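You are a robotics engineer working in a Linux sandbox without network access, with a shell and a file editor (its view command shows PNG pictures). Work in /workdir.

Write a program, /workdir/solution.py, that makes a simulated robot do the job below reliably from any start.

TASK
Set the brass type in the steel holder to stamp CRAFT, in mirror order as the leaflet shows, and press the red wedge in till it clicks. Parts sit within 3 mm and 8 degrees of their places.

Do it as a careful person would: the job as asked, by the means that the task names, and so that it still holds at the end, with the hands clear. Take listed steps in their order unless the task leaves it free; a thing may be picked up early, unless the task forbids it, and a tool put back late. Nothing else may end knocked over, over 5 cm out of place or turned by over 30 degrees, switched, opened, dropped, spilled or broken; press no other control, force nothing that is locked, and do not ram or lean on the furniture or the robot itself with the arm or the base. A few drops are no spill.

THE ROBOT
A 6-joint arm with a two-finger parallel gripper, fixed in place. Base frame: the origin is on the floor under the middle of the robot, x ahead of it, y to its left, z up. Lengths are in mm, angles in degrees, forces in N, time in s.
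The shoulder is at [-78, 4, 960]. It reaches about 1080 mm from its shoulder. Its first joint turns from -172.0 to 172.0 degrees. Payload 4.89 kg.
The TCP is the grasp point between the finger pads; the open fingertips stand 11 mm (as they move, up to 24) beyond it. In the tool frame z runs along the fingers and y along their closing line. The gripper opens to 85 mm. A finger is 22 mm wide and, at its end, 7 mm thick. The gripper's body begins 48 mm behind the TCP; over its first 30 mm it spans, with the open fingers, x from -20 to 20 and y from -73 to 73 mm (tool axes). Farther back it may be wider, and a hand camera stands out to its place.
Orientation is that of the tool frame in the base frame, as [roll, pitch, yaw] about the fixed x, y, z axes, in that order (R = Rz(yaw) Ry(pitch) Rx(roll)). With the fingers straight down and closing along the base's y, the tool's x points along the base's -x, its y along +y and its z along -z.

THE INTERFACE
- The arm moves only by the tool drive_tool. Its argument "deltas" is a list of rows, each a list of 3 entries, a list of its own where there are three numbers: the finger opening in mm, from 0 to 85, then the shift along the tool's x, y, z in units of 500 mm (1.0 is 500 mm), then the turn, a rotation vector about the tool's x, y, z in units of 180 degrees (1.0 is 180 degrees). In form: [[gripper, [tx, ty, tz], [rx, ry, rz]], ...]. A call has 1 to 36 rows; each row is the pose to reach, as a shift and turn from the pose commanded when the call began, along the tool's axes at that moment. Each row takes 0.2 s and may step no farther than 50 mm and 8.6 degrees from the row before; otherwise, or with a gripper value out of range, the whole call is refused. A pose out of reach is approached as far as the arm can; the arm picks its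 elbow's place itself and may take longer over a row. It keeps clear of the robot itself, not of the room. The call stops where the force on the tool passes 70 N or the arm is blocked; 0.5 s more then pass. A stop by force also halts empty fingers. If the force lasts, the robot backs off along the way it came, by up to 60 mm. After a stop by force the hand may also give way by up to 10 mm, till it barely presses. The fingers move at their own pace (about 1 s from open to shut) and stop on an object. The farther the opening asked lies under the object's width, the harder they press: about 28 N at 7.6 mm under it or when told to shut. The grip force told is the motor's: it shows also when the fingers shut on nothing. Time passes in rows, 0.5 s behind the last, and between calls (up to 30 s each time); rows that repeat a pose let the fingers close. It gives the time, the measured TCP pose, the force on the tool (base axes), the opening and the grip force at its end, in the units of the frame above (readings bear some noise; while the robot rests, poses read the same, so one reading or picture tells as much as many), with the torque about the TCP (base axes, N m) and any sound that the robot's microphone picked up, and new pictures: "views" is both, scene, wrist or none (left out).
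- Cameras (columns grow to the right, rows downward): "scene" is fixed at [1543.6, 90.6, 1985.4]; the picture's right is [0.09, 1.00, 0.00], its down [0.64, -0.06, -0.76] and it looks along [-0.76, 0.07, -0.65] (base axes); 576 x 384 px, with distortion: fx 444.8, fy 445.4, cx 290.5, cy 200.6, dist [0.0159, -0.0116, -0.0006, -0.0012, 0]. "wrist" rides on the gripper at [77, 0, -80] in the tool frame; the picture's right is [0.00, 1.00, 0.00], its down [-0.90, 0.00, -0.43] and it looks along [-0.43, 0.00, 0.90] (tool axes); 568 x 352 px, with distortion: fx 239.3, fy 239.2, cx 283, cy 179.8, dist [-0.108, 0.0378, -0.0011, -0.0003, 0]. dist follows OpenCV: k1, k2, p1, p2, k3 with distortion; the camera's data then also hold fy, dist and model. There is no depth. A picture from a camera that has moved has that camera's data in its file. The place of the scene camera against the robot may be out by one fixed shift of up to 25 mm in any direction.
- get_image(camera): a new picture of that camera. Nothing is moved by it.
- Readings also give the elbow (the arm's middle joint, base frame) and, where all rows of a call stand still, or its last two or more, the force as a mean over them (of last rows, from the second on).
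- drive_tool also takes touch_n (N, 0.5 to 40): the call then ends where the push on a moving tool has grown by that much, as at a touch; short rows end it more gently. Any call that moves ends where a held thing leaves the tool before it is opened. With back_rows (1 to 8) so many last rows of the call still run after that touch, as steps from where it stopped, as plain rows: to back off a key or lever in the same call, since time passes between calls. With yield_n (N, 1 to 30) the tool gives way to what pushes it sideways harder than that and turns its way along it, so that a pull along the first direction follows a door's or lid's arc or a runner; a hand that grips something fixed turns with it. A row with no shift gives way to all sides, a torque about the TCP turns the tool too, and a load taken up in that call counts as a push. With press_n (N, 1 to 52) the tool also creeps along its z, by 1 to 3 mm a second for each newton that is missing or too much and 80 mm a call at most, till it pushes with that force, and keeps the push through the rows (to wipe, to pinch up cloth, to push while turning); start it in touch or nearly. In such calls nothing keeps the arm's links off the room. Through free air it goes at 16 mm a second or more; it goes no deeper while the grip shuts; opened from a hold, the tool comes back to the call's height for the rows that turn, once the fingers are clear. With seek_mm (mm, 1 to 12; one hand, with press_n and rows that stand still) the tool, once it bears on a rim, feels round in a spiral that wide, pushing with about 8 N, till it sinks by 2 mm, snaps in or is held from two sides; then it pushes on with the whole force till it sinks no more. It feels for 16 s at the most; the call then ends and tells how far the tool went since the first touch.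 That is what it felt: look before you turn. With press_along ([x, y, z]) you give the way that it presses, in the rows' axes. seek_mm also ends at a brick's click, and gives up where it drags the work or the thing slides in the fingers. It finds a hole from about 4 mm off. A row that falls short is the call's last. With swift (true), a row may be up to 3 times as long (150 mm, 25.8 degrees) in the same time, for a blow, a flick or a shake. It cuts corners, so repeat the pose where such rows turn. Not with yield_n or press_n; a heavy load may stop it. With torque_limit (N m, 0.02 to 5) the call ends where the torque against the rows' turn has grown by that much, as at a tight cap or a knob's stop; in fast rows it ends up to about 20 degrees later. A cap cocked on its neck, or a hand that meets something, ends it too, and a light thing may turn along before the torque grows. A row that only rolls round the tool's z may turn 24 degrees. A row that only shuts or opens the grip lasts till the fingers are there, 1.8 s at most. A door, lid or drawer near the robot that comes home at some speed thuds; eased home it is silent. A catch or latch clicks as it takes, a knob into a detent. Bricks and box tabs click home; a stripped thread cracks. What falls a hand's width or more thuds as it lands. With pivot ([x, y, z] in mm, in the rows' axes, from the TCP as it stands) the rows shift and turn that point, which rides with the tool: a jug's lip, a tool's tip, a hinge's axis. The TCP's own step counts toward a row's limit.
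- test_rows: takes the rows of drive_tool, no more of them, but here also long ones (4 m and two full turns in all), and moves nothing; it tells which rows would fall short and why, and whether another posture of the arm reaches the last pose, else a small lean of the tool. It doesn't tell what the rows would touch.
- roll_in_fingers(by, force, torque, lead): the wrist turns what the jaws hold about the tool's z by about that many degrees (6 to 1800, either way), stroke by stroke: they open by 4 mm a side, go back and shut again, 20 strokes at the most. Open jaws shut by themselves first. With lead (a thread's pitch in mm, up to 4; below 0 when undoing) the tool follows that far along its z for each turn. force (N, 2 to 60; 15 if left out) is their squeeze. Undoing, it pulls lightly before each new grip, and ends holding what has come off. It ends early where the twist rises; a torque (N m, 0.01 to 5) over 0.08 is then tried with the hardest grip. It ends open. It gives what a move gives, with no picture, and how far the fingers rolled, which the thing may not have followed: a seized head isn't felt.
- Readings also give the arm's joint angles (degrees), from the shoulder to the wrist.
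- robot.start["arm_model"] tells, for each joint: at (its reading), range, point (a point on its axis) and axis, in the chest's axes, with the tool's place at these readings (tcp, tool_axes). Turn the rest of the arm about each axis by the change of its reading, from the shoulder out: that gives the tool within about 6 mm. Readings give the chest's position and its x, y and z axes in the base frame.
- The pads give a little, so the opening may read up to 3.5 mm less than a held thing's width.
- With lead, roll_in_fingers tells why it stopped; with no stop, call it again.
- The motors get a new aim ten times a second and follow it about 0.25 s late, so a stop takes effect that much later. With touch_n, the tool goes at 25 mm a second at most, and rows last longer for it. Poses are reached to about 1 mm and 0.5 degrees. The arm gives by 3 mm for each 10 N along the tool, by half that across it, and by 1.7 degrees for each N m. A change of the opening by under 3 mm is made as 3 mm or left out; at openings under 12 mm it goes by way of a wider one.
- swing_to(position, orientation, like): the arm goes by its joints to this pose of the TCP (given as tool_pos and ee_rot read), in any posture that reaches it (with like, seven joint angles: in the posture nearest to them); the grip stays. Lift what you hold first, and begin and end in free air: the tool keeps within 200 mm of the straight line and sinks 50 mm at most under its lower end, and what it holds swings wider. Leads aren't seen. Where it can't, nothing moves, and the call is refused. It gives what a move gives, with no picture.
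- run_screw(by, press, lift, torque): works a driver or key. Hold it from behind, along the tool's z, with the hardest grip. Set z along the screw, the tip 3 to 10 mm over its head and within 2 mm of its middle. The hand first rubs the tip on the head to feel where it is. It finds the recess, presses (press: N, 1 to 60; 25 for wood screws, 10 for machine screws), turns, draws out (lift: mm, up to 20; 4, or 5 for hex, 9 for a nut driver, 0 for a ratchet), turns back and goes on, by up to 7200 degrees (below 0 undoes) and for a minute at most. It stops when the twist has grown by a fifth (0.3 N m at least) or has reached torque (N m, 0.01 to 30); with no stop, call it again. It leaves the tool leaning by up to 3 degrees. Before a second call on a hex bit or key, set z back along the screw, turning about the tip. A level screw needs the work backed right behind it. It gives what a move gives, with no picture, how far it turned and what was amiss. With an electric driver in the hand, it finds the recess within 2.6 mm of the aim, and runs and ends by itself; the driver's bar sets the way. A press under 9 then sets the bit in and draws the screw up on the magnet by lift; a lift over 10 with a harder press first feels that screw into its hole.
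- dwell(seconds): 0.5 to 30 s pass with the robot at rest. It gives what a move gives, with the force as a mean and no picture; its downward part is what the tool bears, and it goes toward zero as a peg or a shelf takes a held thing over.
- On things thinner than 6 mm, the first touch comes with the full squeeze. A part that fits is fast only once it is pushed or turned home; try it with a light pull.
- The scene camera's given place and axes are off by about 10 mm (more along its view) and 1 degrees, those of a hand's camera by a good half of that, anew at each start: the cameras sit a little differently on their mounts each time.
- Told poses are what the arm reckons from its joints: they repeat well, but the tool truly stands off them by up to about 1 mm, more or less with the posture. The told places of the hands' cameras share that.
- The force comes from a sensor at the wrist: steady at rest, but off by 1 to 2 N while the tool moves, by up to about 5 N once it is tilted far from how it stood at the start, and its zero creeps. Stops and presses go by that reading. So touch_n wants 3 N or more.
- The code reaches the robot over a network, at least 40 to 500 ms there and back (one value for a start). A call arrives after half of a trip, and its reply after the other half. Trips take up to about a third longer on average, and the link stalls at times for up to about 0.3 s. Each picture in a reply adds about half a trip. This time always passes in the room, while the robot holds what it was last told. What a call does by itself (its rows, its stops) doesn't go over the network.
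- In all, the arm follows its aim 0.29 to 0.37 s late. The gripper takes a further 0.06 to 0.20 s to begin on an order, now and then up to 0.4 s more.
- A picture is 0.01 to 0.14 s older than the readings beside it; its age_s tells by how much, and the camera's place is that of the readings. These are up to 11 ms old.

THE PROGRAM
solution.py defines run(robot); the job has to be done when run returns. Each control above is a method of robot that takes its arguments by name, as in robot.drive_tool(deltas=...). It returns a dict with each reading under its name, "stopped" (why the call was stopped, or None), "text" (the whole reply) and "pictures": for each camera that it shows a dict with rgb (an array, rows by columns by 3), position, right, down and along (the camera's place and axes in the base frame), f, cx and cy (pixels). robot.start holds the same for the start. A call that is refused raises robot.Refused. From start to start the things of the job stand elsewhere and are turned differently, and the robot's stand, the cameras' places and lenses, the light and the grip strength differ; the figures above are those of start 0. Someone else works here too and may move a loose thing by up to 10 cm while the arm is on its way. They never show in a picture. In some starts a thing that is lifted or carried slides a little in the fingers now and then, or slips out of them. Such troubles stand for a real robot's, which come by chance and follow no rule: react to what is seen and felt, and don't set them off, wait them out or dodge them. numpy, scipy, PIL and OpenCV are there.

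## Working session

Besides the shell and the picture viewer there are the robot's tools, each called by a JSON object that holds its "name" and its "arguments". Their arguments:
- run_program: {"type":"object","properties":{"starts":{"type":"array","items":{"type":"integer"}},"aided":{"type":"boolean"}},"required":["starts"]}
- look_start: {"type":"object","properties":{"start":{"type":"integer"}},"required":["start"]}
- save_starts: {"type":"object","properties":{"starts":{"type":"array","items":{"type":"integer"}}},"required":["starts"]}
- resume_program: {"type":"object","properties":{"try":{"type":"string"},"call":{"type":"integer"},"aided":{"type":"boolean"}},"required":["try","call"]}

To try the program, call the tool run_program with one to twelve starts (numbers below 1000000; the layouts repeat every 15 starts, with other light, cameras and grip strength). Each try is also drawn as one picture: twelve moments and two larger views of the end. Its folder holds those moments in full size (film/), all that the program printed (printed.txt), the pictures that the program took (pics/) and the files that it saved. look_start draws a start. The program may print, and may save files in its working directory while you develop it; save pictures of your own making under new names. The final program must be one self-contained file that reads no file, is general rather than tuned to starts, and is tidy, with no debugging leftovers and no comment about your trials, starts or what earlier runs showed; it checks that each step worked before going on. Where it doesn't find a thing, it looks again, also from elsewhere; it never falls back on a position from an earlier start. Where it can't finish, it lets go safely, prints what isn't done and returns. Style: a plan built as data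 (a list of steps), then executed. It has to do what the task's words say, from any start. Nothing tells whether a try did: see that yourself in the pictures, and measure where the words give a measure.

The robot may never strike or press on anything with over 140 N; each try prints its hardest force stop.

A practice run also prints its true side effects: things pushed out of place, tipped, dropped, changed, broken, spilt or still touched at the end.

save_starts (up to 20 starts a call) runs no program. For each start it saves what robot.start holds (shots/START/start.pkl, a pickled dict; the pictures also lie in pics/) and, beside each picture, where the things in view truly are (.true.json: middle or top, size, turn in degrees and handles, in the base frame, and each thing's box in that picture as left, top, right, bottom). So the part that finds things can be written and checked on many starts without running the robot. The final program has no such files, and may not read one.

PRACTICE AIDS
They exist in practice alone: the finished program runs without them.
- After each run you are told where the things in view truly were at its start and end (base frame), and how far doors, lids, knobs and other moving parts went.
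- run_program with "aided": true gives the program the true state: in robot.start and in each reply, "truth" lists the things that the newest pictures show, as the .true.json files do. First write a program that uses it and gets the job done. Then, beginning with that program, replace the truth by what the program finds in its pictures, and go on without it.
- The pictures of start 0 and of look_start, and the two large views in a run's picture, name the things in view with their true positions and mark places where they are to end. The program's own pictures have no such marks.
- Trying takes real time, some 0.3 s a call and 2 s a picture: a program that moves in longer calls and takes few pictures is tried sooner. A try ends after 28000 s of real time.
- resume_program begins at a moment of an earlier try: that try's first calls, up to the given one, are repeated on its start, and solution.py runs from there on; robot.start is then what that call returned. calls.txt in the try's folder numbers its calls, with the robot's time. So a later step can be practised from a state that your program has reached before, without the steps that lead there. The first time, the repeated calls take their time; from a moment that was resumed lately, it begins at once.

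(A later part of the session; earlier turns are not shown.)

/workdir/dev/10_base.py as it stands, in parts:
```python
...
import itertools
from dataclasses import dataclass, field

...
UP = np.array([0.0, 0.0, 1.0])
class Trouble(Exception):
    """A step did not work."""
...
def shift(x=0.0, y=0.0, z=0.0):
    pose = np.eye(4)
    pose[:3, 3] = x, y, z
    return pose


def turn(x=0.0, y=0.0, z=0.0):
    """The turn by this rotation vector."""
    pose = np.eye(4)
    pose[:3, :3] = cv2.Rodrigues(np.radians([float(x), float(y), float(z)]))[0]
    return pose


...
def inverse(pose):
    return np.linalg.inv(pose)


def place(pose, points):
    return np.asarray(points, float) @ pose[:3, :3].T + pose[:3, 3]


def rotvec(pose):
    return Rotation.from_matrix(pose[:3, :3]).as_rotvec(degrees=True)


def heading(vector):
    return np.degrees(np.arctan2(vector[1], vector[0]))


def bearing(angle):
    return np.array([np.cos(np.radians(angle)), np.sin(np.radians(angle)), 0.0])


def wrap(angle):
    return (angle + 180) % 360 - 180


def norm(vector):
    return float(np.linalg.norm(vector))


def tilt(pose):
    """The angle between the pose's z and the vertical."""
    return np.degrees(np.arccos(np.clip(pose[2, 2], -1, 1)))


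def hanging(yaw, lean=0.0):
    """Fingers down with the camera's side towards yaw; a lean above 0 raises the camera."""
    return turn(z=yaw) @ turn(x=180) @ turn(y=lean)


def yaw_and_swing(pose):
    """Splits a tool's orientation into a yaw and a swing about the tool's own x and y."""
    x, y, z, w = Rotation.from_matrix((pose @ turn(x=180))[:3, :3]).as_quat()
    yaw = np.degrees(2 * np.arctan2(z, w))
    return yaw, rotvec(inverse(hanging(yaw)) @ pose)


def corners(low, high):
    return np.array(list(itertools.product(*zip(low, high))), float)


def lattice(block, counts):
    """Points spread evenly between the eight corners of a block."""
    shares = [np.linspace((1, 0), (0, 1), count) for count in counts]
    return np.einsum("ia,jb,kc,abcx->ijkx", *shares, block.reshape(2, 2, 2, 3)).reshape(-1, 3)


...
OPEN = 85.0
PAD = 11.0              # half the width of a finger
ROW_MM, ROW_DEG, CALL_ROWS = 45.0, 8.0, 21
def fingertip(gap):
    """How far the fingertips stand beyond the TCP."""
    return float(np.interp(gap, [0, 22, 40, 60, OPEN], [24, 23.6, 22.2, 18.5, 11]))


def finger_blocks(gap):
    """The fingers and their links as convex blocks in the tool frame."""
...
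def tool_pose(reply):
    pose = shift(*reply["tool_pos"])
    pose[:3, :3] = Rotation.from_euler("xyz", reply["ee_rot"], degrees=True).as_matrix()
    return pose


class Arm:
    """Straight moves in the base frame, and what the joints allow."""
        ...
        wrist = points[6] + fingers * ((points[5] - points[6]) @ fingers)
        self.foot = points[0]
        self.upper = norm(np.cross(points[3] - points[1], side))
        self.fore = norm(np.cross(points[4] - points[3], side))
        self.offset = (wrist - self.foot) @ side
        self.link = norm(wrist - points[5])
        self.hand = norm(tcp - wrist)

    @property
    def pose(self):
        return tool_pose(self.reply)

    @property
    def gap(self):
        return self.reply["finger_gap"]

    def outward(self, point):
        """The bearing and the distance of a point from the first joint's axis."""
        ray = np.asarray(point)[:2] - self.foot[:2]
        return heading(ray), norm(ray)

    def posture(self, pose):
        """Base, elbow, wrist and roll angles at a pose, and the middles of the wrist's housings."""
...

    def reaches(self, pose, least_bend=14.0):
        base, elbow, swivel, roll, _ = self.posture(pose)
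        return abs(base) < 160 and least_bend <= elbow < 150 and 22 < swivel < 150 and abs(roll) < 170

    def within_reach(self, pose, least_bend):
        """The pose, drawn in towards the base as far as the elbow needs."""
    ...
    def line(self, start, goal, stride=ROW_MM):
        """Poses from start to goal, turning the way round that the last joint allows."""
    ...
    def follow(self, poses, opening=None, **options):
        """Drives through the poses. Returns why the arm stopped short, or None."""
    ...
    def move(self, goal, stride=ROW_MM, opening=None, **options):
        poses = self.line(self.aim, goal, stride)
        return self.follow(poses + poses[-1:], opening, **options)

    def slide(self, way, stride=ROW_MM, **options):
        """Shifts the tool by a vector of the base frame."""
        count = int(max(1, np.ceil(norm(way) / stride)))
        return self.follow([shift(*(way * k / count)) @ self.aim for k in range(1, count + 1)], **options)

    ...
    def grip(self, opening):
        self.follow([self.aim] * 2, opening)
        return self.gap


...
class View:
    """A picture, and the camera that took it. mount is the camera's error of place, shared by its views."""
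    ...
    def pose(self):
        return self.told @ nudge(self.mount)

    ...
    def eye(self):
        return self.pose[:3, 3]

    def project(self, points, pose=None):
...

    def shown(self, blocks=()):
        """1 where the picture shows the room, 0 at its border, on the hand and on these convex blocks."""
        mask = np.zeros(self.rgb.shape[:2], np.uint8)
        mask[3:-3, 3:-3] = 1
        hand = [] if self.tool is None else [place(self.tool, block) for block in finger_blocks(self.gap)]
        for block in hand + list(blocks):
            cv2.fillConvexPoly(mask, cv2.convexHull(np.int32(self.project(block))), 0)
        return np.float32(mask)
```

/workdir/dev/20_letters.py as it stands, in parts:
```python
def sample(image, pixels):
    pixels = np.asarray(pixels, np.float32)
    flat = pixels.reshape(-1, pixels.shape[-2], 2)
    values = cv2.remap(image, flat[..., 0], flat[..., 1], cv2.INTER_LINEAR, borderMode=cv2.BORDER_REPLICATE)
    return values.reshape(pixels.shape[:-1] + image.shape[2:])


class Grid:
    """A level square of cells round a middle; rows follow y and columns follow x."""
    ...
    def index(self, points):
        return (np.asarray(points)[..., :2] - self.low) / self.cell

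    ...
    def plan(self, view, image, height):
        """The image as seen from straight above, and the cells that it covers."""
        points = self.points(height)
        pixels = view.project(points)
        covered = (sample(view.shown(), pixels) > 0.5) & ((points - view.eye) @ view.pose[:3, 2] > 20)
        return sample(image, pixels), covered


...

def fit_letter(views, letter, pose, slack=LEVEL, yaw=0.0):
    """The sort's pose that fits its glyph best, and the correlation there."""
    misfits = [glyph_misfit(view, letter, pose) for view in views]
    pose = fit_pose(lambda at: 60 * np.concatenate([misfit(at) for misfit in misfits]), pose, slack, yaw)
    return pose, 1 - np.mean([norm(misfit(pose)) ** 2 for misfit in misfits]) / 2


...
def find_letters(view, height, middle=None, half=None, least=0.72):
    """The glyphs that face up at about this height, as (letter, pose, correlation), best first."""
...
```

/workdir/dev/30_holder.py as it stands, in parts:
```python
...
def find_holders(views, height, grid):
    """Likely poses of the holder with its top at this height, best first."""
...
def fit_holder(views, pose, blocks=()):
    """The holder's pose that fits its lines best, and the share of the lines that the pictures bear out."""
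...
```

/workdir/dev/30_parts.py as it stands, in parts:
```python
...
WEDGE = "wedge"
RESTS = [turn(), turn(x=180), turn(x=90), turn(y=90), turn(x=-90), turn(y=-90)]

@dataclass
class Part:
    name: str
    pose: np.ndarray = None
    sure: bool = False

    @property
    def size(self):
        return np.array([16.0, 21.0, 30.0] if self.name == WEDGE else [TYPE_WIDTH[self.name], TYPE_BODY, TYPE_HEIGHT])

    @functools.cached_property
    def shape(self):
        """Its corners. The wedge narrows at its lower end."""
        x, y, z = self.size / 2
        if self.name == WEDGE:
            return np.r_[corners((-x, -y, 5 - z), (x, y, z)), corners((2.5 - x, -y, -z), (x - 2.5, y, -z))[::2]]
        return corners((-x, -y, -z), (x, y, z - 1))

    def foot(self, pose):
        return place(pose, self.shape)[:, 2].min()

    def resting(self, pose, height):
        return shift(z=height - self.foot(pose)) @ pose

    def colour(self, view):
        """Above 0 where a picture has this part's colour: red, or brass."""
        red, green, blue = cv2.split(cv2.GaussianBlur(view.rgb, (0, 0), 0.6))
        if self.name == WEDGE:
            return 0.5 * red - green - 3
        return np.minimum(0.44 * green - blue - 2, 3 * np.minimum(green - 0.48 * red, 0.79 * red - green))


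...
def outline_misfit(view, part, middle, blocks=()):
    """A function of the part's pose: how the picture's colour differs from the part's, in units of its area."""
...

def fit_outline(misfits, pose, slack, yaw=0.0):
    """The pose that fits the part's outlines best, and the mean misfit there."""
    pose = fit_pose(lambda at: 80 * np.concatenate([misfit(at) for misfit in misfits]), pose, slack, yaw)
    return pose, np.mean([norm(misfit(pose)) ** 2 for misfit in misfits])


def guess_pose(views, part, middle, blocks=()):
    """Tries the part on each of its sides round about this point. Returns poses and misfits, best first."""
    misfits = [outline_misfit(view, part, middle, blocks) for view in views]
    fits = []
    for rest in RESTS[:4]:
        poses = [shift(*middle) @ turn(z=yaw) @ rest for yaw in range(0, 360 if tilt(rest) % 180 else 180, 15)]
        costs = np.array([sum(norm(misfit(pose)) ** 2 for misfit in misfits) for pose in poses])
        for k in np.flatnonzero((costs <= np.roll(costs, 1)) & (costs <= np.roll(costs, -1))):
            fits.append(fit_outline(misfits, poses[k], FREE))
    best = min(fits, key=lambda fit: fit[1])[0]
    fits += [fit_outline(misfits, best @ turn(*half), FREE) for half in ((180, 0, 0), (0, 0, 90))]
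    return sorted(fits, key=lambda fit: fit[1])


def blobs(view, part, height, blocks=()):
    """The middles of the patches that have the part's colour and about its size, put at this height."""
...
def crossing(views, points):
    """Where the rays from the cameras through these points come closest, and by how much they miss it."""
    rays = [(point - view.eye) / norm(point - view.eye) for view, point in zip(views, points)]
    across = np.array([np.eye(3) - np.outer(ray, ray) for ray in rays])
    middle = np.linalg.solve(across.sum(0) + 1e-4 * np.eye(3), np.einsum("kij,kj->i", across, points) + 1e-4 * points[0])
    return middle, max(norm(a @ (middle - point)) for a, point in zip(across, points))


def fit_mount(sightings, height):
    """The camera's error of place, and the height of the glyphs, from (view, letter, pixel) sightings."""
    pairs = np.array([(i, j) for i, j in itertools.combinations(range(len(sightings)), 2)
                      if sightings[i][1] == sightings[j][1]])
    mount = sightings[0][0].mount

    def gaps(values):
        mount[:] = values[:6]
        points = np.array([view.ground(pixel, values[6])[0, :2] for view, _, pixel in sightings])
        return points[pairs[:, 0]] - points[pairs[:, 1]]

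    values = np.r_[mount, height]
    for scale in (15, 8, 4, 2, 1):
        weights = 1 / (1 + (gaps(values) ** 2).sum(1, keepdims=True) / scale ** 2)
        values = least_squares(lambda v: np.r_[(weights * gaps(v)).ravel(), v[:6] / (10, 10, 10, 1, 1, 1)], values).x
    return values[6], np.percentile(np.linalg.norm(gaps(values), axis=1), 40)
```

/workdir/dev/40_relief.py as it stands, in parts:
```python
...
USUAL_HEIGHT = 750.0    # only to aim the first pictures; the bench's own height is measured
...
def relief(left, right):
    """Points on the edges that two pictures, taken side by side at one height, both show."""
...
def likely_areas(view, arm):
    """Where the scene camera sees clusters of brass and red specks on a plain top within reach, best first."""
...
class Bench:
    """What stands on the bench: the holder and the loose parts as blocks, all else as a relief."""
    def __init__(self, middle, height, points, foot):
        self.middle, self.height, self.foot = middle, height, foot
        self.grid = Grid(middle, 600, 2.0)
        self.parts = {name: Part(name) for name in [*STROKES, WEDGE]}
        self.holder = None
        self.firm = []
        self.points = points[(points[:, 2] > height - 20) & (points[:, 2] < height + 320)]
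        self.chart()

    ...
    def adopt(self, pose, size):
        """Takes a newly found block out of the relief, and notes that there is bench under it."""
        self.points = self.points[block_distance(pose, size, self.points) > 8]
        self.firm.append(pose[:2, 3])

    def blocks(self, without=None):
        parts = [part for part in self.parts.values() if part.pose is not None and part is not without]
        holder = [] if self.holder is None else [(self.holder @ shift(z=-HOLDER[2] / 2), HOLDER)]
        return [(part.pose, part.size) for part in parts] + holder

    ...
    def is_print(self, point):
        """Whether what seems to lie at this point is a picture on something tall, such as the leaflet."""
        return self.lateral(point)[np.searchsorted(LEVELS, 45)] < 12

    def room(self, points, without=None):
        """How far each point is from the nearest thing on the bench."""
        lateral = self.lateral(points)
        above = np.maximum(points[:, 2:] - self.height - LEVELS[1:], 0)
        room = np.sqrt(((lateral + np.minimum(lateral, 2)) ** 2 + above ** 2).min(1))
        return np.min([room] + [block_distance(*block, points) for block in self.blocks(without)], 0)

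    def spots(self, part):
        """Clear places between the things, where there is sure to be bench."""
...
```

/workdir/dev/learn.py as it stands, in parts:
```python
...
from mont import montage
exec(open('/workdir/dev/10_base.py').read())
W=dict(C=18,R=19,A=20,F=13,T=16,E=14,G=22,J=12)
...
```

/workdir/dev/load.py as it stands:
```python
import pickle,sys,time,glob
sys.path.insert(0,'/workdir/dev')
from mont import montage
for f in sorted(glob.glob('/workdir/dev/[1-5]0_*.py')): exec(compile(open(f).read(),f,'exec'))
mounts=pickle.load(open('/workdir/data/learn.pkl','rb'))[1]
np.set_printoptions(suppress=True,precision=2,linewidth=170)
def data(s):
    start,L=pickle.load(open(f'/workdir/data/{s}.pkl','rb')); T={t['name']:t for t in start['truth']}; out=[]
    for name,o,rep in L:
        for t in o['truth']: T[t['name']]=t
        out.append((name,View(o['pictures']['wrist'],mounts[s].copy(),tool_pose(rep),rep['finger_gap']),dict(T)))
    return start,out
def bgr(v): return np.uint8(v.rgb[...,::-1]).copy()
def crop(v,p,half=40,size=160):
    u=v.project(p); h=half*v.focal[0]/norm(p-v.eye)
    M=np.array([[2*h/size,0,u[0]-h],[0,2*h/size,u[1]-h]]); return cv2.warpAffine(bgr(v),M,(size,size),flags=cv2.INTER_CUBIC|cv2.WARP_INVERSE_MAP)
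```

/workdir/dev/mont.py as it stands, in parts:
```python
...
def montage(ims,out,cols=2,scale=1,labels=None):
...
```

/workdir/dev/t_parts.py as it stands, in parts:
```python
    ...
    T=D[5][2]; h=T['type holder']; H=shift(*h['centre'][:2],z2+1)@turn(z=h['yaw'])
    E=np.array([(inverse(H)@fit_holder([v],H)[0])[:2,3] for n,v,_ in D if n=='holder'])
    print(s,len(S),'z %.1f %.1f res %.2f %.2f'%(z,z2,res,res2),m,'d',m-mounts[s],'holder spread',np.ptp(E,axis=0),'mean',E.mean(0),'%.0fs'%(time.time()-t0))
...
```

View /workdir/start0/pics/000_scene.png

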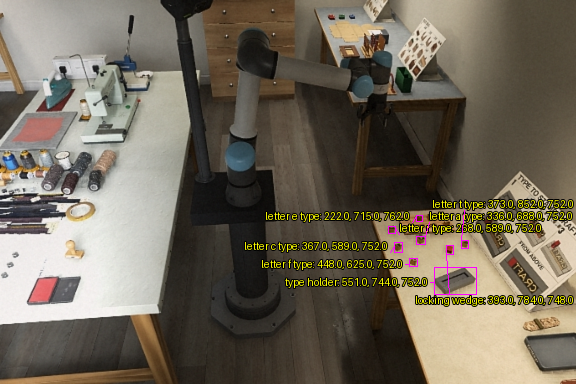

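```bash
cd /workdir && cat > /tmp/a.py <<'E'
exec(open('/workdir/dev/load.py').read())
start,D=data(0)
for t in D[5][2].values(): print(t)
print(start.keys())
print([n for n,_,_ in D])
ims=[bgr(D[i][1]) for i in (1,3,6,9,13,14)]
montage(ims,'pics/m.png',2,1)
E
python /tmp/a.py; cat dev/mont.py; cat runs/012_start3/printed.txt | tail -20; cat runs/009_start13/printed.txt | tail -30
```

```text
{'name': 'type holder', 'centre': [551.0, 744.0, 752.0], 'size': [131.0, 60.0, 24.0], 'yaw': -71.0, 'tilt': 0, 'foot_top_z': [740.0, 764.0]}
{'name': 'letter c type', 'centre': [367.0, 589.0, 752.0], 'size': [18.0, 22.0, 23.0], 'yaw': -153.0, 'tilt': 0, 'foot_top_z': [740.0, 763.0]}
{'name': 'letter r type', 'centre': [268.0, 589.0, 752.0], 'size': [19.0, 22.0, 23.0], 'yaw': -178.0, 'tilt': 0, 'foot_top_z': [740.0, 763.0]}
{'name': 'letter a type', 'centre': [336.0, 688.0, 752.0], 'size': [20.0, 22.0, 23.0], 'yaw': 26.0, 'tilt': 0, 'foot_top_z': [740.0, 763.0]}
{'name': 'letter f type', 'centre': [448.0, 625.0, 752.0], 'size': [13.0, 22.0, 23.0], 'yaw': -33.0, 'tilt': 0, 'foot_top_z': [740.0, 763.0]}
{'name': 'letter t type', 'centre': [373.0, 852.0, 752.0], 'size': [16.0, 22.0, 23.0], 'yaw': 147.0, 'tilt': 0, 'foot_top_z': [740.0, 763.0]}
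{'name': 'locking wedge', 'centre': [393.0, 784.0, 748.0], 'size': [16.0, 21.0, 30.0], 'yaw': 153.0, 'tilt': 90, 'foot_top_z': [740.0, 756.0]}
{'name': 'letter e type', 'centre': [222.0, 715.0, 762.0], 'size': [14.0, 22.0, 23.0], 'yaw': 0.0, 'tilt': 0, 'foot_top_z': [750.0, 773.0]}
{'name': 'type board', 'centre': [245.0, 740.0, 747.0], 'size': [104.0, 208.0, 14.0], 'yaw': 0.0, 'tilt': 0, 'foot_top_z': [740.0, 754.0]}
{'name': 'letter j type', 'centre': [268.0, 815.0, 762.0], 'size': [12.0, 22.0, 23.0], 'yaw': 0.0, 'tilt': 0, 'foot_top_z': [750.0, 773.0]}
{'name': 'letter g type', 'centre': [222.0, 765.0, 762.0], 'size': [22.0, 22.0, 23.0], 'yaw': -180.0, 'tilt': 0, 'foot_top_z': [750.0, 773.0]}
{'name': 'leaflet', 'centre': [476.0, 1014.0, 873.0], 'size': [420.0, 193.0, 265.0], 'yaw': 7.0, 'tilt': 0, 'foot_top_z': [740.0, 1005.0]}
dict_keys(['stopped', 'text', 't', 'tool_pos', 'ee_rot', 'ft_force', 'wrist_torque', 'finger_gap', 'finger_force', 'joint angles', 'elbow', 'chest position', 'chest axes', 'truth', 'pictures', 'arm_model'])
['survey', 'survey', 'survey', 'survey', 'survey', 'survey', 'survey', 'survey', 'survey', 'survey', 'survey', 'survey', 'calib', 'calib', 'calib', 'calib', 'calib', 'calib', 'calib', 'holder', 'holder', 'holder', 'holder', 'letter c type', 'letter r type', 'letter a type', 'letter f type', 'letter t type', 'wedge', 'wedge', 'wedge']
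import sys,cv2,numpy as np
def montage(ims,out,cols=2,scale=1,labels=None):
    ims=[cv2.resize(i,None,fx=scale,fy=scale,interpolation=cv2.INTER_CUBIC) for i in ims]
    H=max(i.shape[0] for i in ims); W=max(i.shape[1] for i in ims); rows=(len(ims)+cols-1)//cols
    M=np.zeros((rows*(H+2),cols*(W+2),3),np.uint8)
    for k,i in enumerate(ims):
        if i.ndim==2: i=cv2.cvtColor(i,cv2.COLOR_GRAY2BGR)
        y,x=(k//cols)*(H+2),(k%cols)*(W+2); M[y:y+i.shape[0],x:x+i.shape[1]]=i
        if labels: cv2.putText(M,str(labels[k]),(x+3,y+13),0,0.45,(0,255,0),1)
    cv2.imwrite(out,M)
if __name__=='__main__':
    out,cols,scale=sys.argv[1],int(sys.argv[2]),float(sys.argv[3])
    montage([cv2.imread(f) for f in sys.argv[4:]],out,cols,scale,[f.split('/')[-1] for f in sys.argv[4:]])
{'name': 'locking wedge', 'centre': [312.0, 610.0, 748.0], 'size': [16.0, 21.0, 30.0], 'yaw': 54.0, 'tilt': 90, 'foot_top_z': [740.0, 756.0]}
pick (np.float64(56.309751943102825), np.float64(116.79353889735236), np.float64(91.1546413462331), np.float64(2.0005747316103575)) [304.94657697 600.29179607 764.85640646]
grip [304.6 600.4 766.4] [-1.7 -0.2  4. ] gap 21.3 None 
down [329.  610.3 767.3] [-0.9  0.   1.8] gap 21.3 None stopped in row 9: the force on the tool 
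{'name': 'locking wedge', 'centre': [311.0, 610.0, 755.0], 'size': [16.0, 21.0, 30.0], 'yaw': 0.0, 'tilt': 0, 'foot_top_z': [740.0, 770.0]}
regrip [315.4 610.3 783. ] [0.6 0.1 1.1] gap 21.3 None 
0 -38 True [-37.8   0.5  14. ] [-0.6, 0.0, 1.1] []
0 -40.5 True [-40.1   0.5  14. ] [-0.3, -0.8, 1.2] []
0 -41.2 True [-40.8   0.1  14. ] [0.7, -0.3, 1.2] []
0 -42 True [-41.3   0.2  15.2] [-0.3, -0.8, 0.8] []
0 -42.8 True [-43.4   0.   15.1] [0.5, -0.1, 0.8] []
0 42.8 True [42.6 -0.1 13.8] [-0.2, -0.8, 1.6] []
180 -38 True [-36.6   1.3  13.9] [0.4, 0.2, 1.3] []
180 -40.5 True [-39.3   1.1  15.2] [0.0, 0.1, 1.7] []
180 -41.2 True [-39.8   1.7  15.2] [0.4, 0.8, 1.8] []
180 -42 True [-42.7   1.2  15.2] [1.1, -1.6, 0.7] []
180 -42.8 True [-41.7   1.4  15.2] [-0.3, -0.8, 1.3] []
180 42.8 True [44.5  1.6 13.9] [0.6, -0.8, 1.3] []
{'name': 'locking wedge', 'centre': [119.0, 827.0, 748.0], 'size': [16.0, 21.0, 30.0], 'yaw': 158.0, 'tilt': 90, 'foot_top_z': [740.0, 756.0]}
pick (np.float64(67.14208514928471), np.float64(65.55478583753097), np.float64(60.00370816361372), np.float64(-90.99061006397933)) [130.12620625 822.50472088 764.85640646]
grip [130.5 822.7 766.3] [ 1.4 -1.3  5.1] gap 21.2 None 
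down [243.9 687.1 767.1] [-0.9 -0.5  2.1] gap 21.2 None stopped in row 9: the force on the tool 
STOP out of reach
{'name': 'locking wedge', 'centre': [228.0, 678.0, 755.0], 'size': [16.0, 21.0, 30.0], 'yaw': 30.0, 'tilt': 0, 'foot_top_z': [740.0, 770.0]}
regrip [232.1 680.2 784. ] [ 0.  -0.1  0.2] gap 21.2 None 
0 -42.5 [(801.7, 2), (801.7, 5), (801.8, 7)] 21.2 []
0 -40 [(800.6, 1), (800.6, 4), (800.6, 6)] 21.2 []
0 -36 [(800.7, 2), (800.7, 4), (800.7, 6)] 21.2 []
0 0 [(800.6, 2), (800.6, 5), (800.6, 7)] 21.2 []
0 40 [(800.5, 2), (800.5, 4), (800.5, 6)] 21.2 []
0 42.5 [(800.6, 2), (800.6, 5), (800.6, 7)] 21.2 []
STOP stopped in row 21: the held thing left the tool; the commanded pose is now the measured one
180 -42.5 [(808.0, 3), (808.0, 5), (808.0, 7)] 0.0 []
180 -40 [(808.2, 3), (808.1, 5), (808.1, 8)] 0.0 []
180 -36 [(807.7, 3), (807.7, 5), (807.6, 7)] 0.0 []
180 0 [(791.1, 0), (790.3, 1), (789.4, 0)] 0.0 []
180 40 [(791.4, -1), (790.1, 0), (789.4, 0)] 0.0 []
180 42.5 [(790.7, 1), (789.9, 0), (788.6, 0)] 0.0 []
```

View /workdir/pics/m.png

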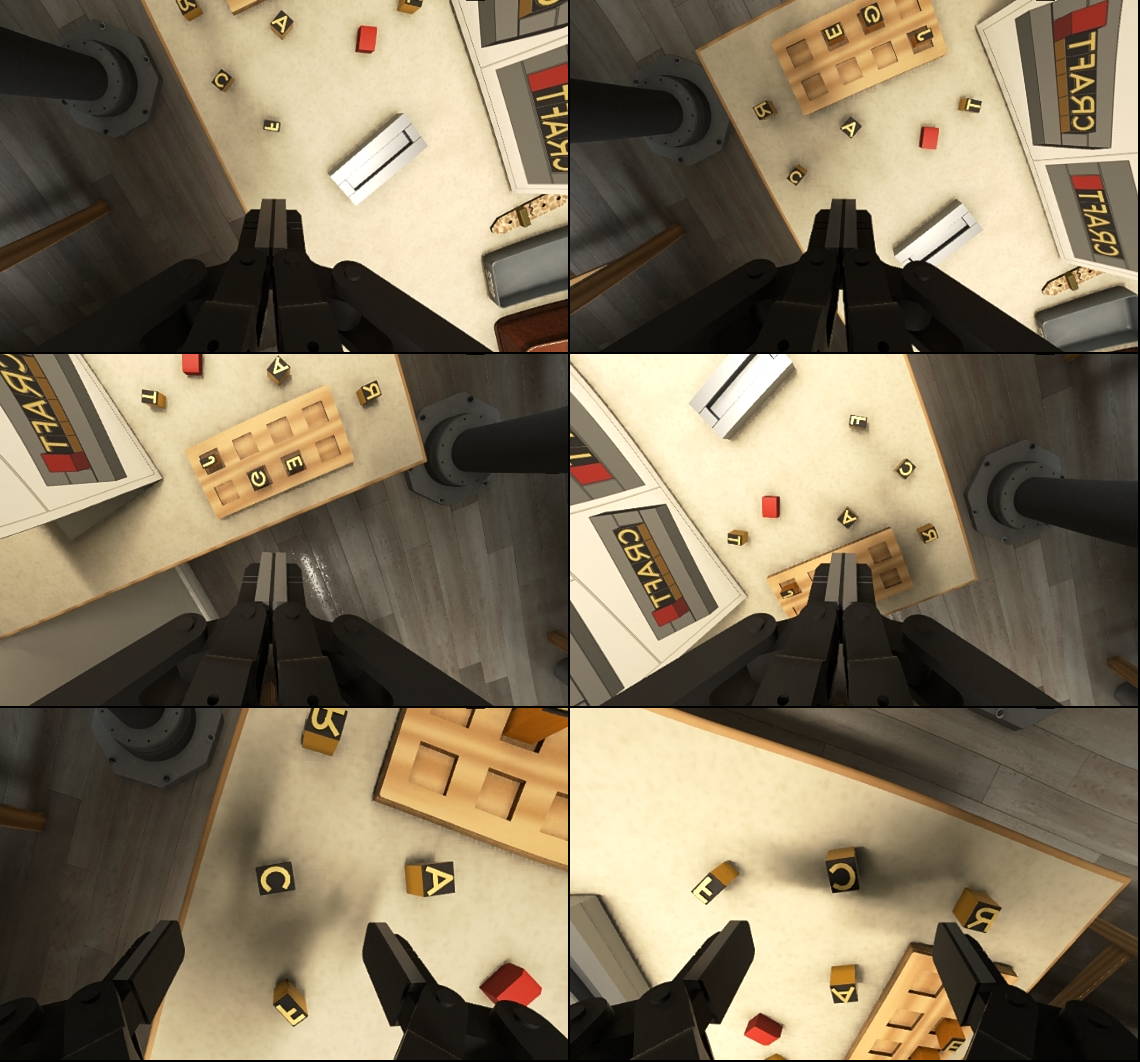

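```bash
cd /workdir && cat > /tmp/a.py <<'E'
exec(open('/workdir/dev/load.py').read())
class R: pass
for s in range(15):
    start,D=data(s); r=R(); r.start=start; arm=Arm(r); T=D[5][2]
    h=T['type holder']; az,rad=arm.outward(h['centre']); w=T['locking wedge']; aw,rw=arm.outward(w['centre'])
    hint=likely_areas(View(start['pictures']['scene']),arm)
    print(s,'start az %.0f'%arm.outward(arm.pose[:3,3])[0],'hint %.0f %.0f'%arm.outward(hint[0]),len(hint),'holder az %.0f r %.0f rel %.0f'%(az,rad,wrap(h['yaw']-az)),'wedge r %.0f rel %.0f'%(rw,wrap(w['yaw']-aw)),'letters',[int(arm.outward(T['letter %s type'%c]['centre'])[1]) for c in 'craft'])
o=pickle.load(open('/workdir/data/0.pkl','rb'))[1][0][1]; print(o.keys(), o['pictures']['wrist'].keys())
E
python /tmp/a.py; cat dev/t_col.py; grep -h "stopped\|heard" -r runs/007_start13/printed.txt | head
```

```text
0 start az 102 hint 66 809 2 holder az 57 r 892 rel -128 wedge r 852 rel 86 letters [664, 624, 741, 735, 907]
1 start az 68 hint 80 775 2 holder az 75 r 792 rel -70 wedge r 724 rel 153 letters [887, 916, 632, 568, 691]
2 start az -3 hint -13 807 1 holder az -20 r 778 rel -158 wedge r 883 rel 34 letters [774, 887, 931, 920, 650]
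3 start az 100 hint 64 753 2 holder az 69 r 791 rel 59 wedge r 660 rel -14 letters [579, 621, 867, 704, 803]
4 start az 73 hint 61 840 1 holder az 70 r 898 rel 32 wedge r 784 rel -154 letters [907, 647, 789, 708, 832]
5 start az -61 hint -19 781 2 holder az -17 r 840 rel 103 wedge r 724 rel -70 letters [943, 804, 642, 881, 743]
6 start az 94 hint 68 774 3 holder az 67 r 839 rel 124 wedge r 844 rel 8 letters [740, 729, 871, 772, 661]
7 start az -24 hint -12 795 2 holder az -24 r 914 rel 90 wedge r 781 rel 6 letters [695, 758, 912, 684, 844]
8 start az 27 hint -17 776 2 holder az -24 r 894 rel -97 wedge r 809 rel -46 letters [892, 618, 647, 790, 662]
9 start az 7 hint -23 745 1 holder az -22 r 882 rel -69 wedge r 670 rel 14 letters [824, 647, 838, 679, 776]
10 start az 70 hint 68 805 2 holder az 66 r 860 rel -155 wedge r 625 rel -35 letters [606, 802, 695, 919, 818]
11 start az 111 hint 69 814 2 holder az 66 r 900 rel -77 wedge r 819 rel 160 letters [971, 731, 925, 798, 729]
12 start az -64 hint -15 823 2 holder az -28 r 876 rel 30 wedge r 956 rel 150 letters [737, 792, 644, 783, 857]
13 start az 79 hint 73 712 2 holder az 60 r 720 rel 34 wedge r 829 rel 72 letters [625, 761, 824, 811, 860]
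14 start az 25 hint 75 790 2 holder az 75 r 824 rel -158 wedge r 894 rel -111 letters [952, 831, 656, 697, 659]
dict_keys(['stopped', 'text', 'taken', 'truth', 'pictures']) dict_keys(['position', 'right', 'down', 'along', 'f', 'cx', 'cy', 'fy', 'dist', 'model', 'age_s', 'rgb'])
exec(open('/workdir/dev/load.py').read())
def q(a):
    a=np.array(a); r=a[:,1]/(a[:,0]+6); b=a[:,2]/(a[:,1]+6)
    return 'R%3.0f-%3.0f g/r %.2f-%.2f b/g %.2f-%.2f'%(*np.percentile(a[:,0],[3,97]),*np.percentile(r,[3,97]),*np.percentile(b,[3,97]))
for s in range(15):
    start,D=data(s); C={k:[] for k in('red','brass','board','bench')}
    for name,v,T in D:
        if name=='survey': continue
        sh=v.shown(); im=cv2.blur(v.rgb,(3,3))
        def add(k,P):
            uv=v.project(np.array(P)); ok=sample(sh,uv)>.5; C[k]+=list(sample(im,uv)[ok])
        if name=='wedge': add('red',[np.array(T['locking wedge']['centre'])+d for d in corners((-3,-3,-3),(3,3,3))])
        if name.startswith('letter'): 
            t=T[name]; add('bench',[np.array(t['centre'])+[0,0,-12]+30*bearing(a) for a in range(0,360,45)])
        for n,t in T.items():
            if n.startswith('letter') and n[7] in 'craft' and norm(v.eye-t['centre'])<260:
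                P=shift(*t['centre'])@turn(z=t['yaw'])
                for ax in (0,1):
                    for sg in (1,-1):
                        p=np.zeros(3); p[ax]=sg*t['size'][ax]/2; p[2]=-1; e=place(inverse(P),v.eye)-p
                        if e[ax]*sg/norm(e)>.45: add('brass',[place(P,p)])
        if 'type board' in T and norm(v.eye-T['type board']['centre'])<330:
            t=T['type board']; add('board',place(shift(*t['centre'])@turn(z=t['yaw']),[[0,y,7] for y in range(-90,90,10)]))
    print(s,' | '.join(k[:3]+' '+q(c) for k,c in C.items() if c))
C [419.7 661.5 788.9] [-0.1 -1.1 -0.5] gap 22.1 None stopped in row 6: the force on the tool 
R [420.4 644.6 789.4] [-0.2 -2.4 -0.6] gap 22.1 None stopped in row 5: the force on the tool 
A [421.9 625.2 788.9] [ 0.3 -1.7  0.4] gap 22.1 None stopped in row 8: the force on the tool 
STOP stopped in row 4: the held thing left the tool; the commanded pose is now the measured one
T [424.1 595.5 789.3] [ 0.1 -1.1  0. ] gap 22.1 None stopped in row 5: the force on the tool 
down [244.3 687.8 769.4] [-1.8 -1.1  1.1] gap 21.2 None stopped in row 7: the force on the tool 
touch [425.1 579.1 809. ] [-0.5 -1.5  1.3] gap 0.0 None stopped in row 8: the force on the tool 
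```

```bash
cd /workdir && sed -i "s/\[1-5\]0_\*/[1-5][0-9]_*/" dev/load.py && cat > dev/50_pilot.py <<'E'


# ---------------------------------------------------------------- moving among the things

HOUSING = 66.0          # the radius of the wrist's housings
CROSSING = 42.0         # the hand and its load cross the bench above this height
HOVER = 55.0


@functools.lru_cache(maxsize=None)
def hand_points(gap):
    """Points on the hand in the tool frame, and the room that each wants beyond that of the fingers."""
    fingers = np.concatenate([lattice(block, (3, 4, 2)) for block in finger_blocks(gap)])
    body = [42 * bearing(angle) + z * UP for angle in range(0, 360, 20) for z in range(-78, -200, -17)]
    bulk = np.r_[body, lattice(corners((55, -22, -110), (100, 22, -66)), (4, 4, 4))]
    return np.r_[fingers, bulk], np.r_[np.zeros(len(fingers)), np.full(len(bulk), 5.0)]


class Pilot:
    """Moves the hand, and the part that it holds, clear of the things on the bench."""

    def __init__(self, arm):
        self.arm = arm
        self.bench = None
        self.held = None
        self.grasp = None
        self.failures = []

    @property
    def load(self):
        """The pose of the held part."""
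        return self.arm.pose @ inverse(self.grasp.pose)

    def clearance(self, pose, gap, part=None, crossing=False):
        """The least room round the hand at a pose. The part that it is to take or to carry is no obstacle."""
        points, extra = hand_points(round(gap))
        load = place(inverse(self.grasp.pose), lattice(part.box, (4, 4, 4))) if crossing and part else np.zeros((0, 3))
        points = np.r_[place(pose, np.r_[points, load]), self.arm.posture(pose)[4]]
        extra = np.r_[extra, np.zeros(len(load)), [HOUSING] * 3]
        above = points[:, 2] - extra - self.bench.height - crossing * CROSSING
        return min((self.bench.room(points, part) - extra).min(), 4 * above.min())

    def cost(self, pose, gap, part):
        """How awkward it is to work at a pose; infinite where the hand can't get there."""
        if not self.arm.reaches(pose):
            return np.inf
        clearance = self.clearance(pose, gap, part)
        if clearance < 1:
            return np.inf
        _, bend, swivel, roll, _ = self.arm.posture(pose)
        failed = sum(norm(pose[:3, 3] - other[:3, 3]) < 8 and norm(rotvec(inverse(pose) @ other)) < 20
                     for other in self.failures)
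        return (0.12 * max(0, 35 - bend) + 0.04 * max(0, abs(swivel - 90) - 30) + 0.02 * max(0, abs(roll) - 110)
                + 0.06 * max(0, 13 - clearance) ** 2 + 5 * failed)

    def raised(self, pose, lift):
        return self.arm.within_reach(shift(z=max(lift, 0)) @ pose, min(self.arm.posture(pose)[1], 14))

    def route(self, goal, gaps):
        """The corners of the lowest clear way up, over and down to the goal."""
        arm, start = self.arm, self.arm.aim
        for least, top in itertools.product((6, 1), np.arange(min(start[2, 3], goal[2, 3]), self.bench.height + 330, 12)):
            ends = [self.raised(pose, top - pose[2, 3]) for pose in (start, goal)]
            plumb = [arm.within_reach(shift(*pose[:3, 3]) @ hanging(yaw_and_swing(pose)[0]), 20) for pose in ends]
            for way in (ends, [ends[0], *plumb, ends[1]]):
                poses = itertools.chain(way[:1], *(arm.line(a, b, 10) for a, b in zip(way, way[1:])))
                if all(arm.reaches(pose, 8) and self.clearance(pose, gap, self.held, True) >= least
                       for pose in poses for gap in gaps):
                    return way
        raise Trouble("there is no clear way")

    def travel(self, goal, opening=None):
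        opening = None if self.held else opening
        way = self.route(goal, {round(self.arm.gap), round(self.arm.gap if opening is None else opening)})
        self.go(way[0])
        for pose in way[1:]:
            self.go(pose, opening)
        self.go(goal)

    def go(self, goal, opening=None):
        """A straight move through free air."""
        step = inverse(self.arm.aim) @ goal
        if norm(step[:3, 3]) + norm(rotvec(step)) > 0.05 or opening not in (None, self.arm.opening):
            self.check(self.arm.move(goal, 30 if self.held else ROW_MM, opening))

    def approach(self, goal):
        """A slow straight move that ends at a touch."""
        for _ in range(2):
            stop = self.arm.follow(self.arm.line(self.arm.aim, goal, 5), touch_n=6.0)
            if not stop:
                break
            self.check()
        else:
            self.failures.append(goal)
        self.check(stop)

    def settle(self, goal):
        """Takes out the arm's small error of place."""
        error = goal[:3, 3] - self.arm.pose[:3, 3]
        if 0.3 < norm(error) < 4:
            self.go(shift(*error) @ self.arm.aim)

    def feel(self, way, force=4.0, stride=1.2):
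        touched = self.arm.feel(way, force, stride)
        self.check()
        return touched

    def rise(self, lift=HOVER):
        self.go(self.raised(self.arm.aim, lift))

    def check(self, stop=None):
        """Raises Trouble where the held part is gone or the arm has stopped short."""
        if self.held and (self.arm.gap < self.grasp.width - 5 or "left the tool" in self.arm.reply["text"]):
            part, self.held = self.held, None
            part.pose, part.sure = part.resting(self.arm.pose @ inverse(self.grasp.pose), self.bench.height), False
            raise Trouble(f"{part.name} slipped out of the fingers")
        if stop:
            raise Trouble(stop)
E
cat > dev/51_eye.py <<'E'


# ---------------------------------------------------------------- finding the things

CALIBRATION_VIEWS = [(-135, 0, 150, 0), (-45, 20, 150, 0), (45, 0, 150, 0), (135, 20, 150, 0),
                     (90, -15, 200, 20), (0, 0, 220, 15), (-90, -15, 200, 20)]


class Eye:
    """Keeps the model of the bench up to date with the camera on the hand."""

    def __init__(self, robot, pilot):
        self.robot, self.pilot, self.arm = robot, pilot, pilot.arm
        self.lens = inverse(self.arm.pose) @ View(robot.start["pictures"]["wrist"]).told
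        self.mount = np.zeros(6)

    @property
    def bench(self):
        return self.pilot.bench

    def snap(self):
        view = View(self.robot.get_image(camera="wrist")["pictures"]["wrist"], self.mount, gap=self.arm.gap)
        view.tool = view.told @ inverse(self.lens)
        return view

    def look(self, target, yaw=None, lean=0, distance=170, high=10, play=30):
        """A picture of a point, so many degrees above the middle, from about this side; None if there is no such place."""
        if yaw is None:
            yaw, play = yaw_and_swing(self.arm.aim)[0], 180
        gap = self.arm.gap if self.pilot.held else OPEN
        changes = itertools.product(range(-play, play + 1, 15), (0, -12, 12, -24, 24), (0, 40))
        for spin, tip, back in sorted(changes, key=lambda change: np.abs(change) @ (1, 3, 2)):
            hand = hanging(yaw + spin, lean + tip)
            camera = hand @ self.lens @ turn(x=high)
            pose = shift(*(target - (distance + back) * camera[:3, 2] - camera[:3, 3])) @ hand
            if self.arm.reaches(pose, 20) and self.pilot.clearance(pose, gap, self.pilot.held, True) > 8:
                self.pilot.travel(pose, OPEN)
                return self.snap()
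        return None

    def overviews(self, point):
        """Sets of pictures from higher up: first round a point, then round all the bench."""
        inward = self.arm.outward(self.bench.middle)[0] + 180
        ring = [self.bench.middle + 150 * bearing(inward + angle) for angle in range(45, 360, 90)]
        for targets in ([point], ring):
            views = [self.look(target, inward + side, 10, 260, 8, 60) for side in (70, -70) for target in targets]
            yield [view for view in views if view]

    # The first survey

    def survey(self):
        """Finds the bench with the type on it, measures the camera's place, and notes where everything lies."""
        areas = likely_areas(View(self.robot.get_image(camera="scene")["pictures"]["scene"]), self.arm)
        azimuth = self.arm.outward(tool_pose(self.robot.start)[:3, 3])[0]
        around = [self.arm.foot * [1, 1, 0] + 750 * bearing(azimuth + side) + USUAL_HEIGHT * UP for side in (0, 40, -40)]
        for area in areas[:1] + around + areas[1:]:
            pairs = self.sweep(area)
            views = list({view: None for pair in pairs for view in pair})
            if pairs and len(letters := self.chart(pairs, views, area)) >= 3:
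                break
        else:
            raise Trouble("the type is not to be seen")
        close, height = self.calibrate(letters)
        letters = self.chart(pairs, views + close, np.mean([part.pose[:3, 3] for part in letters], 0), height)
        self.locate_holder([views])
        wedge = self.bench.parts[WEDGE]
        for point in self.leads(wedge, views, self.bench.middle)[:1]:
            wedge.pose = shift(*point) @ turn(y=90)

    def sweep(self, area):
        """Pairs of pictures from high up, to both sides of a point. The camera leads, to see what lies ahead."""
        azimuth, radius = self.arm.outward(area)
        middle = self.arm.foot * [1, 1, 0] + np.clip(radius, 600, 740) * bearing(azimuth) + (USUAL_HEIGHT + 250) * UP
        self.pilot.go(self.arm.within_reach(shift(z=max(0, middle[2] - self.arm.aim[2, 3])) @ self.arm.aim, 25), 0)
        while abs(spin := azimuth - self.arm.outward(self.arm.aim[:3, 3])[0]) > 45:
            self.pilot.go(shift(*self.arm.foot) @ turn(z=30 * np.sign(spin)) @ shift(*-self.arm.foot) @ self.arm.aim)
        pairs = []
        for side in (90, -90):
            views, tall = [], np.zeros((0, 3))
            for offset in (-40, 40, 120, 200):
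                station = middle + offset * bearing(azimuth + side)
                if (np.linalg.norm((tall - station)[:, :2], axis=1) < 110).sum() > 100:
                    break
                self.pilot.go(self.arm.within_reach(shift(*station) @ hanging(azimuth + side, 10), 25))
                views.append(self.snap())
                if len(views) > 1:
                    points = relief(*views[-2:])
                    tall = points[points[:, 2] > middle[2] - 60]
            pairs += zip(views, views[1:])
        return pairs

    def chart(self, pairs, views, middle, height=None):
        """Builds the model of the bench from the pictures. Returns the letters of the word that they show."""
        points = np.concatenate([relief(*pair) for pair in pairs])
        if height is None:
            counts, heights = np.histogram(points[:, 2], np.arange(USUAL_HEIGHT - 200, USUAL_HEIGHT + 150, 4))
            height = heights[ndimage.gaussian_filter1d(np.float32(counts), 2).argmax()]
        self.pilot.bench = bench = Bench(np.r_[middle[:2], height], height, points, self.arm.foot)
        seen = [(view, letter, pose) for view in views for letter, pose, _ in find_letters(view, height + TYPE_HEIGHT)
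                if not bench.is_print(pose[:3, 3])]
        for _, letter, pose in seen:
            same = [(view, (other @ FACE)[:3, 3]) for view, name, other in seen
                    if name == letter and norm(other[:3, 3] - pose[:3, 3]) < 22]
            face, miss = crossing(*zip(*same))
            if len(same) > 1 and miss < 8 and abs(face[2] - height - TYPE_HEIGHT) < 40:
                part = bench.parts[letter]
                part.pose = shift(*(face - pose[:3, 3] - FACE[:3, 3])) @ pose
                part.sure = abs(part.foot(part.pose) - height) < 5
                part.pose = part.resting(part.pose, height) if part.sure else part.pose
                bench.adopt(part.pose, part.size)
        bench.chart()
        return [bench.parts[letter] for letter in WORD if bench.parts[letter].pose is not None]

    def calibrate(self, letters):
        """Looks at the letters from all round and fits the camera's place. Returns the views and the bench's height."""
        for part in sorted(letters, key=lambda part: abs(self.arm.outward(part.pose[:3, 3])[1] - 680)):
            face = (part.pose @ FACE)[:3, 3]
            inward = self.arm.outward(face)[0] + 180
            views = [view for yaw, *stance in CALIBRATION_VIEWS if (view := self.look(face, inward + yaw, *stance))]
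            sightings = [(view, letter, view.project((pose @ FACE)[:3, 3])) for view in views
                         for letter, pose, _ in find_letters(view, face[2], least=0.8)
                         if letter in WORD and not self.bench.is_print(pose[:3, 3])]
            if len(views) >= 5 and len(sightings) >= 10:
                height, scatter = fit_mount(sightings, face[2])
                if scatter < 0.7:
                    return views, height - TYPE_HEIGHT
            self.mount[:] = 0
        raise Trouble("the pictures of the type do not agree")

    # The holder

    def locate_holder(self, sets=None):
        """Picks the holder out in sets of pictures and measures it from both ends."""
        bench, old = self.bench, self.bench.holder
        top = bench.height + HOLDER[2]
        for views in sets or self.overviews(old[:3, 3]):
            for pose, _ in find_holders(views, top, Grid(bench.middle, 400, 2.0)) if views else []:
                if bench.is_print(pose[:3, 3]):
                    continue
                if old is not None and pose[:3, 0] @ old[:3, 0] < 0:
                    pose = pose @ turn(z=180)
                close = [self.look(pose[:3, 3], heading(pose[:3, 0]) + end, 0, 175, 12) for end in (0, 180)]
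                close = [view for view in close if view] or [self.look(pose[:3, 3])]
                if close[0]:
                    pose, share = fit_holder(close, pose, bench.screens())
                    if share > 0.5:
                        bench.move_holder(pose)
                        bench.adopt(pose @ shift(z=-HOLDER[2] / 2), HOLDER)
                        bench.chart()
                        return
        if not sets:
            raise Trouble("the holder is not to be seen")
        self.locate_holder(itertools.chain(self.overviews(bench.middle), []))

    def confirm_holder(self, view):
        """Refits the holder where it is thought to be. Returns whether the picture bears it out."""
        pose, share = fit_holder([view], self.bench.holder, self.bench.screens())
        if share > 0.42:
            self.bench.move_holder(pose)
        return share > 0.42

    # The loose parts

    def leads(self, part, views, near):
        """Points where the pictures show something like the part, the likeliest first."""
        bench, points = self.bench, []
        for view in views:
            points += [(point, 1) for point in blobs(view, part, bench.height + 10, bench.screens(part))]
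            if part.name != WEDGE:
                points += [(pose[:3, 3], 4) for rise in (0, 18)
                           for letter, pose, _ in find_letters(view, bench.height + TYPE_HEIGHT + rise) if letter == part.name]
        points = [(point, weight) for point, weight in points if norm(point - bench.middle) < 500 and not bench.is_print(point)]
        ranks = [norm(point - near) - 60 * min(4, sum(w for p, w in points if norm(p - point) < 20)) for point, _ in points]
        chosen = []
        for k in np.argsort(ranks):
            if all(norm(points[k][0] - point) > 25 for point in chosen):
                chosen.append(points[k][0])
        return chosen

    def locate(self, part):
        """Finds out where and how the part lies: where it was, else wherever wider pictures lead."""
        last = self.bench.middle if part.pose is None else part.pose[:3, 3]
        if part.pose is not None and self.examine(part, last):
            return
        for views in self.overviews(np.r_[last[:2], self.bench.height]):
            for view in views:
                self.refresh(view, part)
            if any(self.examine(part, point) for point in self.leads(part, views, last)[:4]):
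                return
        raise Trouble(f"{part.name} is not to be seen")

    def examine(self, part, point):
        """Looks for the part near a point, from several sides, and notes its pose. Returns whether it is there."""
        bench, glyphs, patches, yaw = self.bench, [], [], None
        for spin in (0, 120, -120):
            view = self.look(point, yaw and yaw + spin, play=45)
            if view is None:
                continue
            yaw = yaw or yaw_and_swing(view.tool)[0]
            fits = [fit for rise in (0, 18) if part.name != WEDGE
                    for fit in find_letters(view, bench.height + TYPE_HEIGHT + rise, point, 50) if fit[0] == part.name]
            near = [p for p in blobs(view, part, point[2], bench.screens(part)) if norm(p - point) < 45]
            if fits:
                glyphs.append((view, max(fits, key=lambda fit: fit[2])[1]))
            if near:
                patches.append((view, min(near, key=lambda p: norm(p - point))))
            if not glyphs and not patches:
                return False
            point = glyphs[-1][1][:3, 3] if glyphs else patches[-1][1]
        pose = self.read_glyph(part, glyphs) if len(glyphs) > 1 else None
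        if pose is None and len(patches) > 1:
            pose = self.read_outline(part, *map(list, zip(*patches)))
        if pose is None:
            return False
        part.pose, part.sure = part.steadied(pose, bench.height), True
        bench.adopt(part.pose, part.size)
        bench.chart()
        return True

    def read_glyph(self, part, glyphs):
        """The pose of a letter whose glyph shows in several pictures, or None."""
        views, poses = zip(*glyphs)
        face, miss = crossing(views, [(pose @ FACE)[:3, 3] for pose in poses])
        pose, match = fit_letter(views, part.name, shift(*(face - (poses[0] @ FACE)[:3, 3])) @ poses[0], FREE)
        return pose if miss < 4 and match > 0.7 else None

    def read_outline(self, part, views, points):
        """The pose of a part from its outline in these pictures and in low ones of its sides, or None."""
        middle, miss = crossing(views, points)
        if miss > 10 or not -5 < middle[2] - self.bench.height < 70:
            return None
        screens = self.bench.screens(part)
        part.pose = guess_pose(views, part, middle, screens)[0][0]
        sides = [self.look(part.pose[:3, 3], heading((part.pose @ quarter)[:3, 0]), -18, 125, 0, 15)
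                 for quarter in part.quarters(part.pose)]
        views += [view for view in sides if view]
        for pose, misfit in guess_pose(views, part, part.pose[:3, 3], screens):
            if misfit < 0.2 and not part.shows_glyph(pose):
                return pose
            if misfit < 0.2:
                pose, match = max((fit_letter(views, part.name, pose @ turn(z=yaw), FREE) for yaw in range(0, 360, 90)),
                                  key=lambda fit: fit[1])
                if match > 0.65:
                    return pose
        return None

    def refit(self, part, view, pose, slack=LEVEL, yaw=0.0):
        """The part's pose in a picture, near the expected one, or None if it isn't there."""
        if part.shows_glyph(pose):
            pose, match = fit_letter([view], part.name, pose, slack, yaw)
            return pose if match > 0.72 else None
        screens = self.bench.screens(part) if part.name != WEDGE else []
        pose, misfit = fit_outline([outline_misfit(view, part, pose[:3, 3], screens)], pose, slack, yaw)
        return pose if misfit < 0.2 else None

    def refresh(self, view, without=None):
        """Notes the loose parts that a picture shows away from where they were."""
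        bench = self.bench
        found = [(bench.parts[letter], pose) for letter, pose, _ in find_letters(view, bench.height + TYPE_HEIGHT, least=0.82)]
        wedge = bench.parts[WEDGE]
        if wedge.pose is not None and view.sees(wedge.pose[:3, 3]):
            last = wedge.pose[:3, 3]
            points = sorted(blobs(view, wedge, last[2]), key=lambda point: norm(point - last))
            found += [(wedge, shift(*(point - last)) @ wedge.pose) for point in points[:1] if norm(point - last) < 130]
        for part, pose in found:
            moved = part.pose is None or norm((pose - part.pose)[:2, 3]) > 22
            if moved and part not in (without, self.pilot.held, *bench.seated) and not bench.is_print(pose[:3, 3]):
                part.pose, part.sure = pose, False
E
cat > dev/52_hand.py <<'E'


# ---------------------------------------------------------------- taking hold and letting go

LEANS = (0, 7, -7, 14, -14, 22, -22)
TIPPINGS = ((-30, 60), (60, -30))
SPREAD = 12.0           # how much wider than a part the fingers open
REGRASP = 9.0           # the cost of setting a part down and taking it anew


@dataclass
class Grasp:
    pose: np.ndarray    # of the tool, in the part's frame
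    width: float
    cost: float
    lean: float         # of the tool when it sets the part down


def make_grasp(part, quarter, lean, ahead, lift, lean_down):
    """Fingers on two sides of a part, their lowest corner lift above its foot, their tips ahead of its middle."""
    length, width, height = np.abs(quarter[:3, :3].T) @ part.size
    tips = shift(ahead, 0, lift - height / 2 + PAD * abs(np.sin(np.radians(lean)))) @ hanging(0, lean)
    side = place(inverse(tips), lattice(corners((-length / 2, 0, -height / 2), (length / 2, 0, height / 2)), (12, 1, 12)))
    covered = length * height * np.mean((np.abs(side[:, 0]) < PAD) & (side[:, 2] < 0))
    cost = 0.1 * min(abs(lean), 30) + 0.03 * max(0, 150 - covered) + 0.2 * max(0, 22 - width)
    return Grasp(quarter @ tips @ shift(z=-fingertip(width)), width, cost, lean_down)


def setting_grasps(part):
    """Grasps of an upright part that keep the fingers above the holder and behind the part's leading face."""
    lift = SLOT_DEPTH + (6.0 if part.name == WEDGE else 1.5)
    grasps = []
    for side, lean in itertools.product((1, -1), LEANS):
        slope = max(0, -side * np.tan(np.radians(lean))) * (TYPE_HEIGHT - lift)
        ahead = side * (part.size[0] / 2 - 1.5 - PAD * np.cos(np.radians(lean)) - slope)
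        grasps.append(make_grasp(part, turn(z=90 - 90 * side), lean, ahead, lift, lean))
    return grasps


def carrying_grasps(part, pose):
    return [make_grasp(part, quarter, lean, ahead, share * np.abs(quarter[:3, 2]) @ part.size, lean)
            for quarter in part.quarters(pose) for lean in (*LEANS, -30, 30) for ahead in (0, 5, -5) for share in (0.25, 0.55)]


def tipping_grasps(part, pose):
    """Grasps from which a quarter turn about the fingers' closing line brings the part's top further up."""
    grasps = []
    for quarter, (lean, lean_down), lift in itertools.product(part.quarters(pose), TIPPINGS, (2.5, 6.0)):
        half = np.abs(quarter[:3, 0]) @ part.size / 2
        rising = -np.sign(lean)
        if rising * quarter[2, 0] > quarter[2, 2] + 0.5:
            ahead = rising * max(0, 2.5 + PAD * abs(np.sin(np.radians(lean_down))) - half)
            grasps.append(make_grasp(part, quarter, lean, ahead, lift, lean_down))
    return grasps


class Hand:
    """Picks parts up the right way round, setting them down in between where one grasp won't do."""

    def __init__(self, pilot, eye):
        self.pilot, self.eye, self.arm = pilot, eye, pilot.arm

    @property
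    def bench(self):
        return self.pilot.bench

    def ranked(self, part, pose, grasps):
        """The grasps that can be made with the part at this pose, each with its cost, the best first."""
        costs = [grasp.cost + self.pilot.cost(pose @ grasp.pose, grasp.width + SPREAD, part) for grasp in grasps]
        return [(costs[k], grasps[k]) for k in np.argsort(costs) if costs[k] < np.inf]

    def fitting(self, part, goals):
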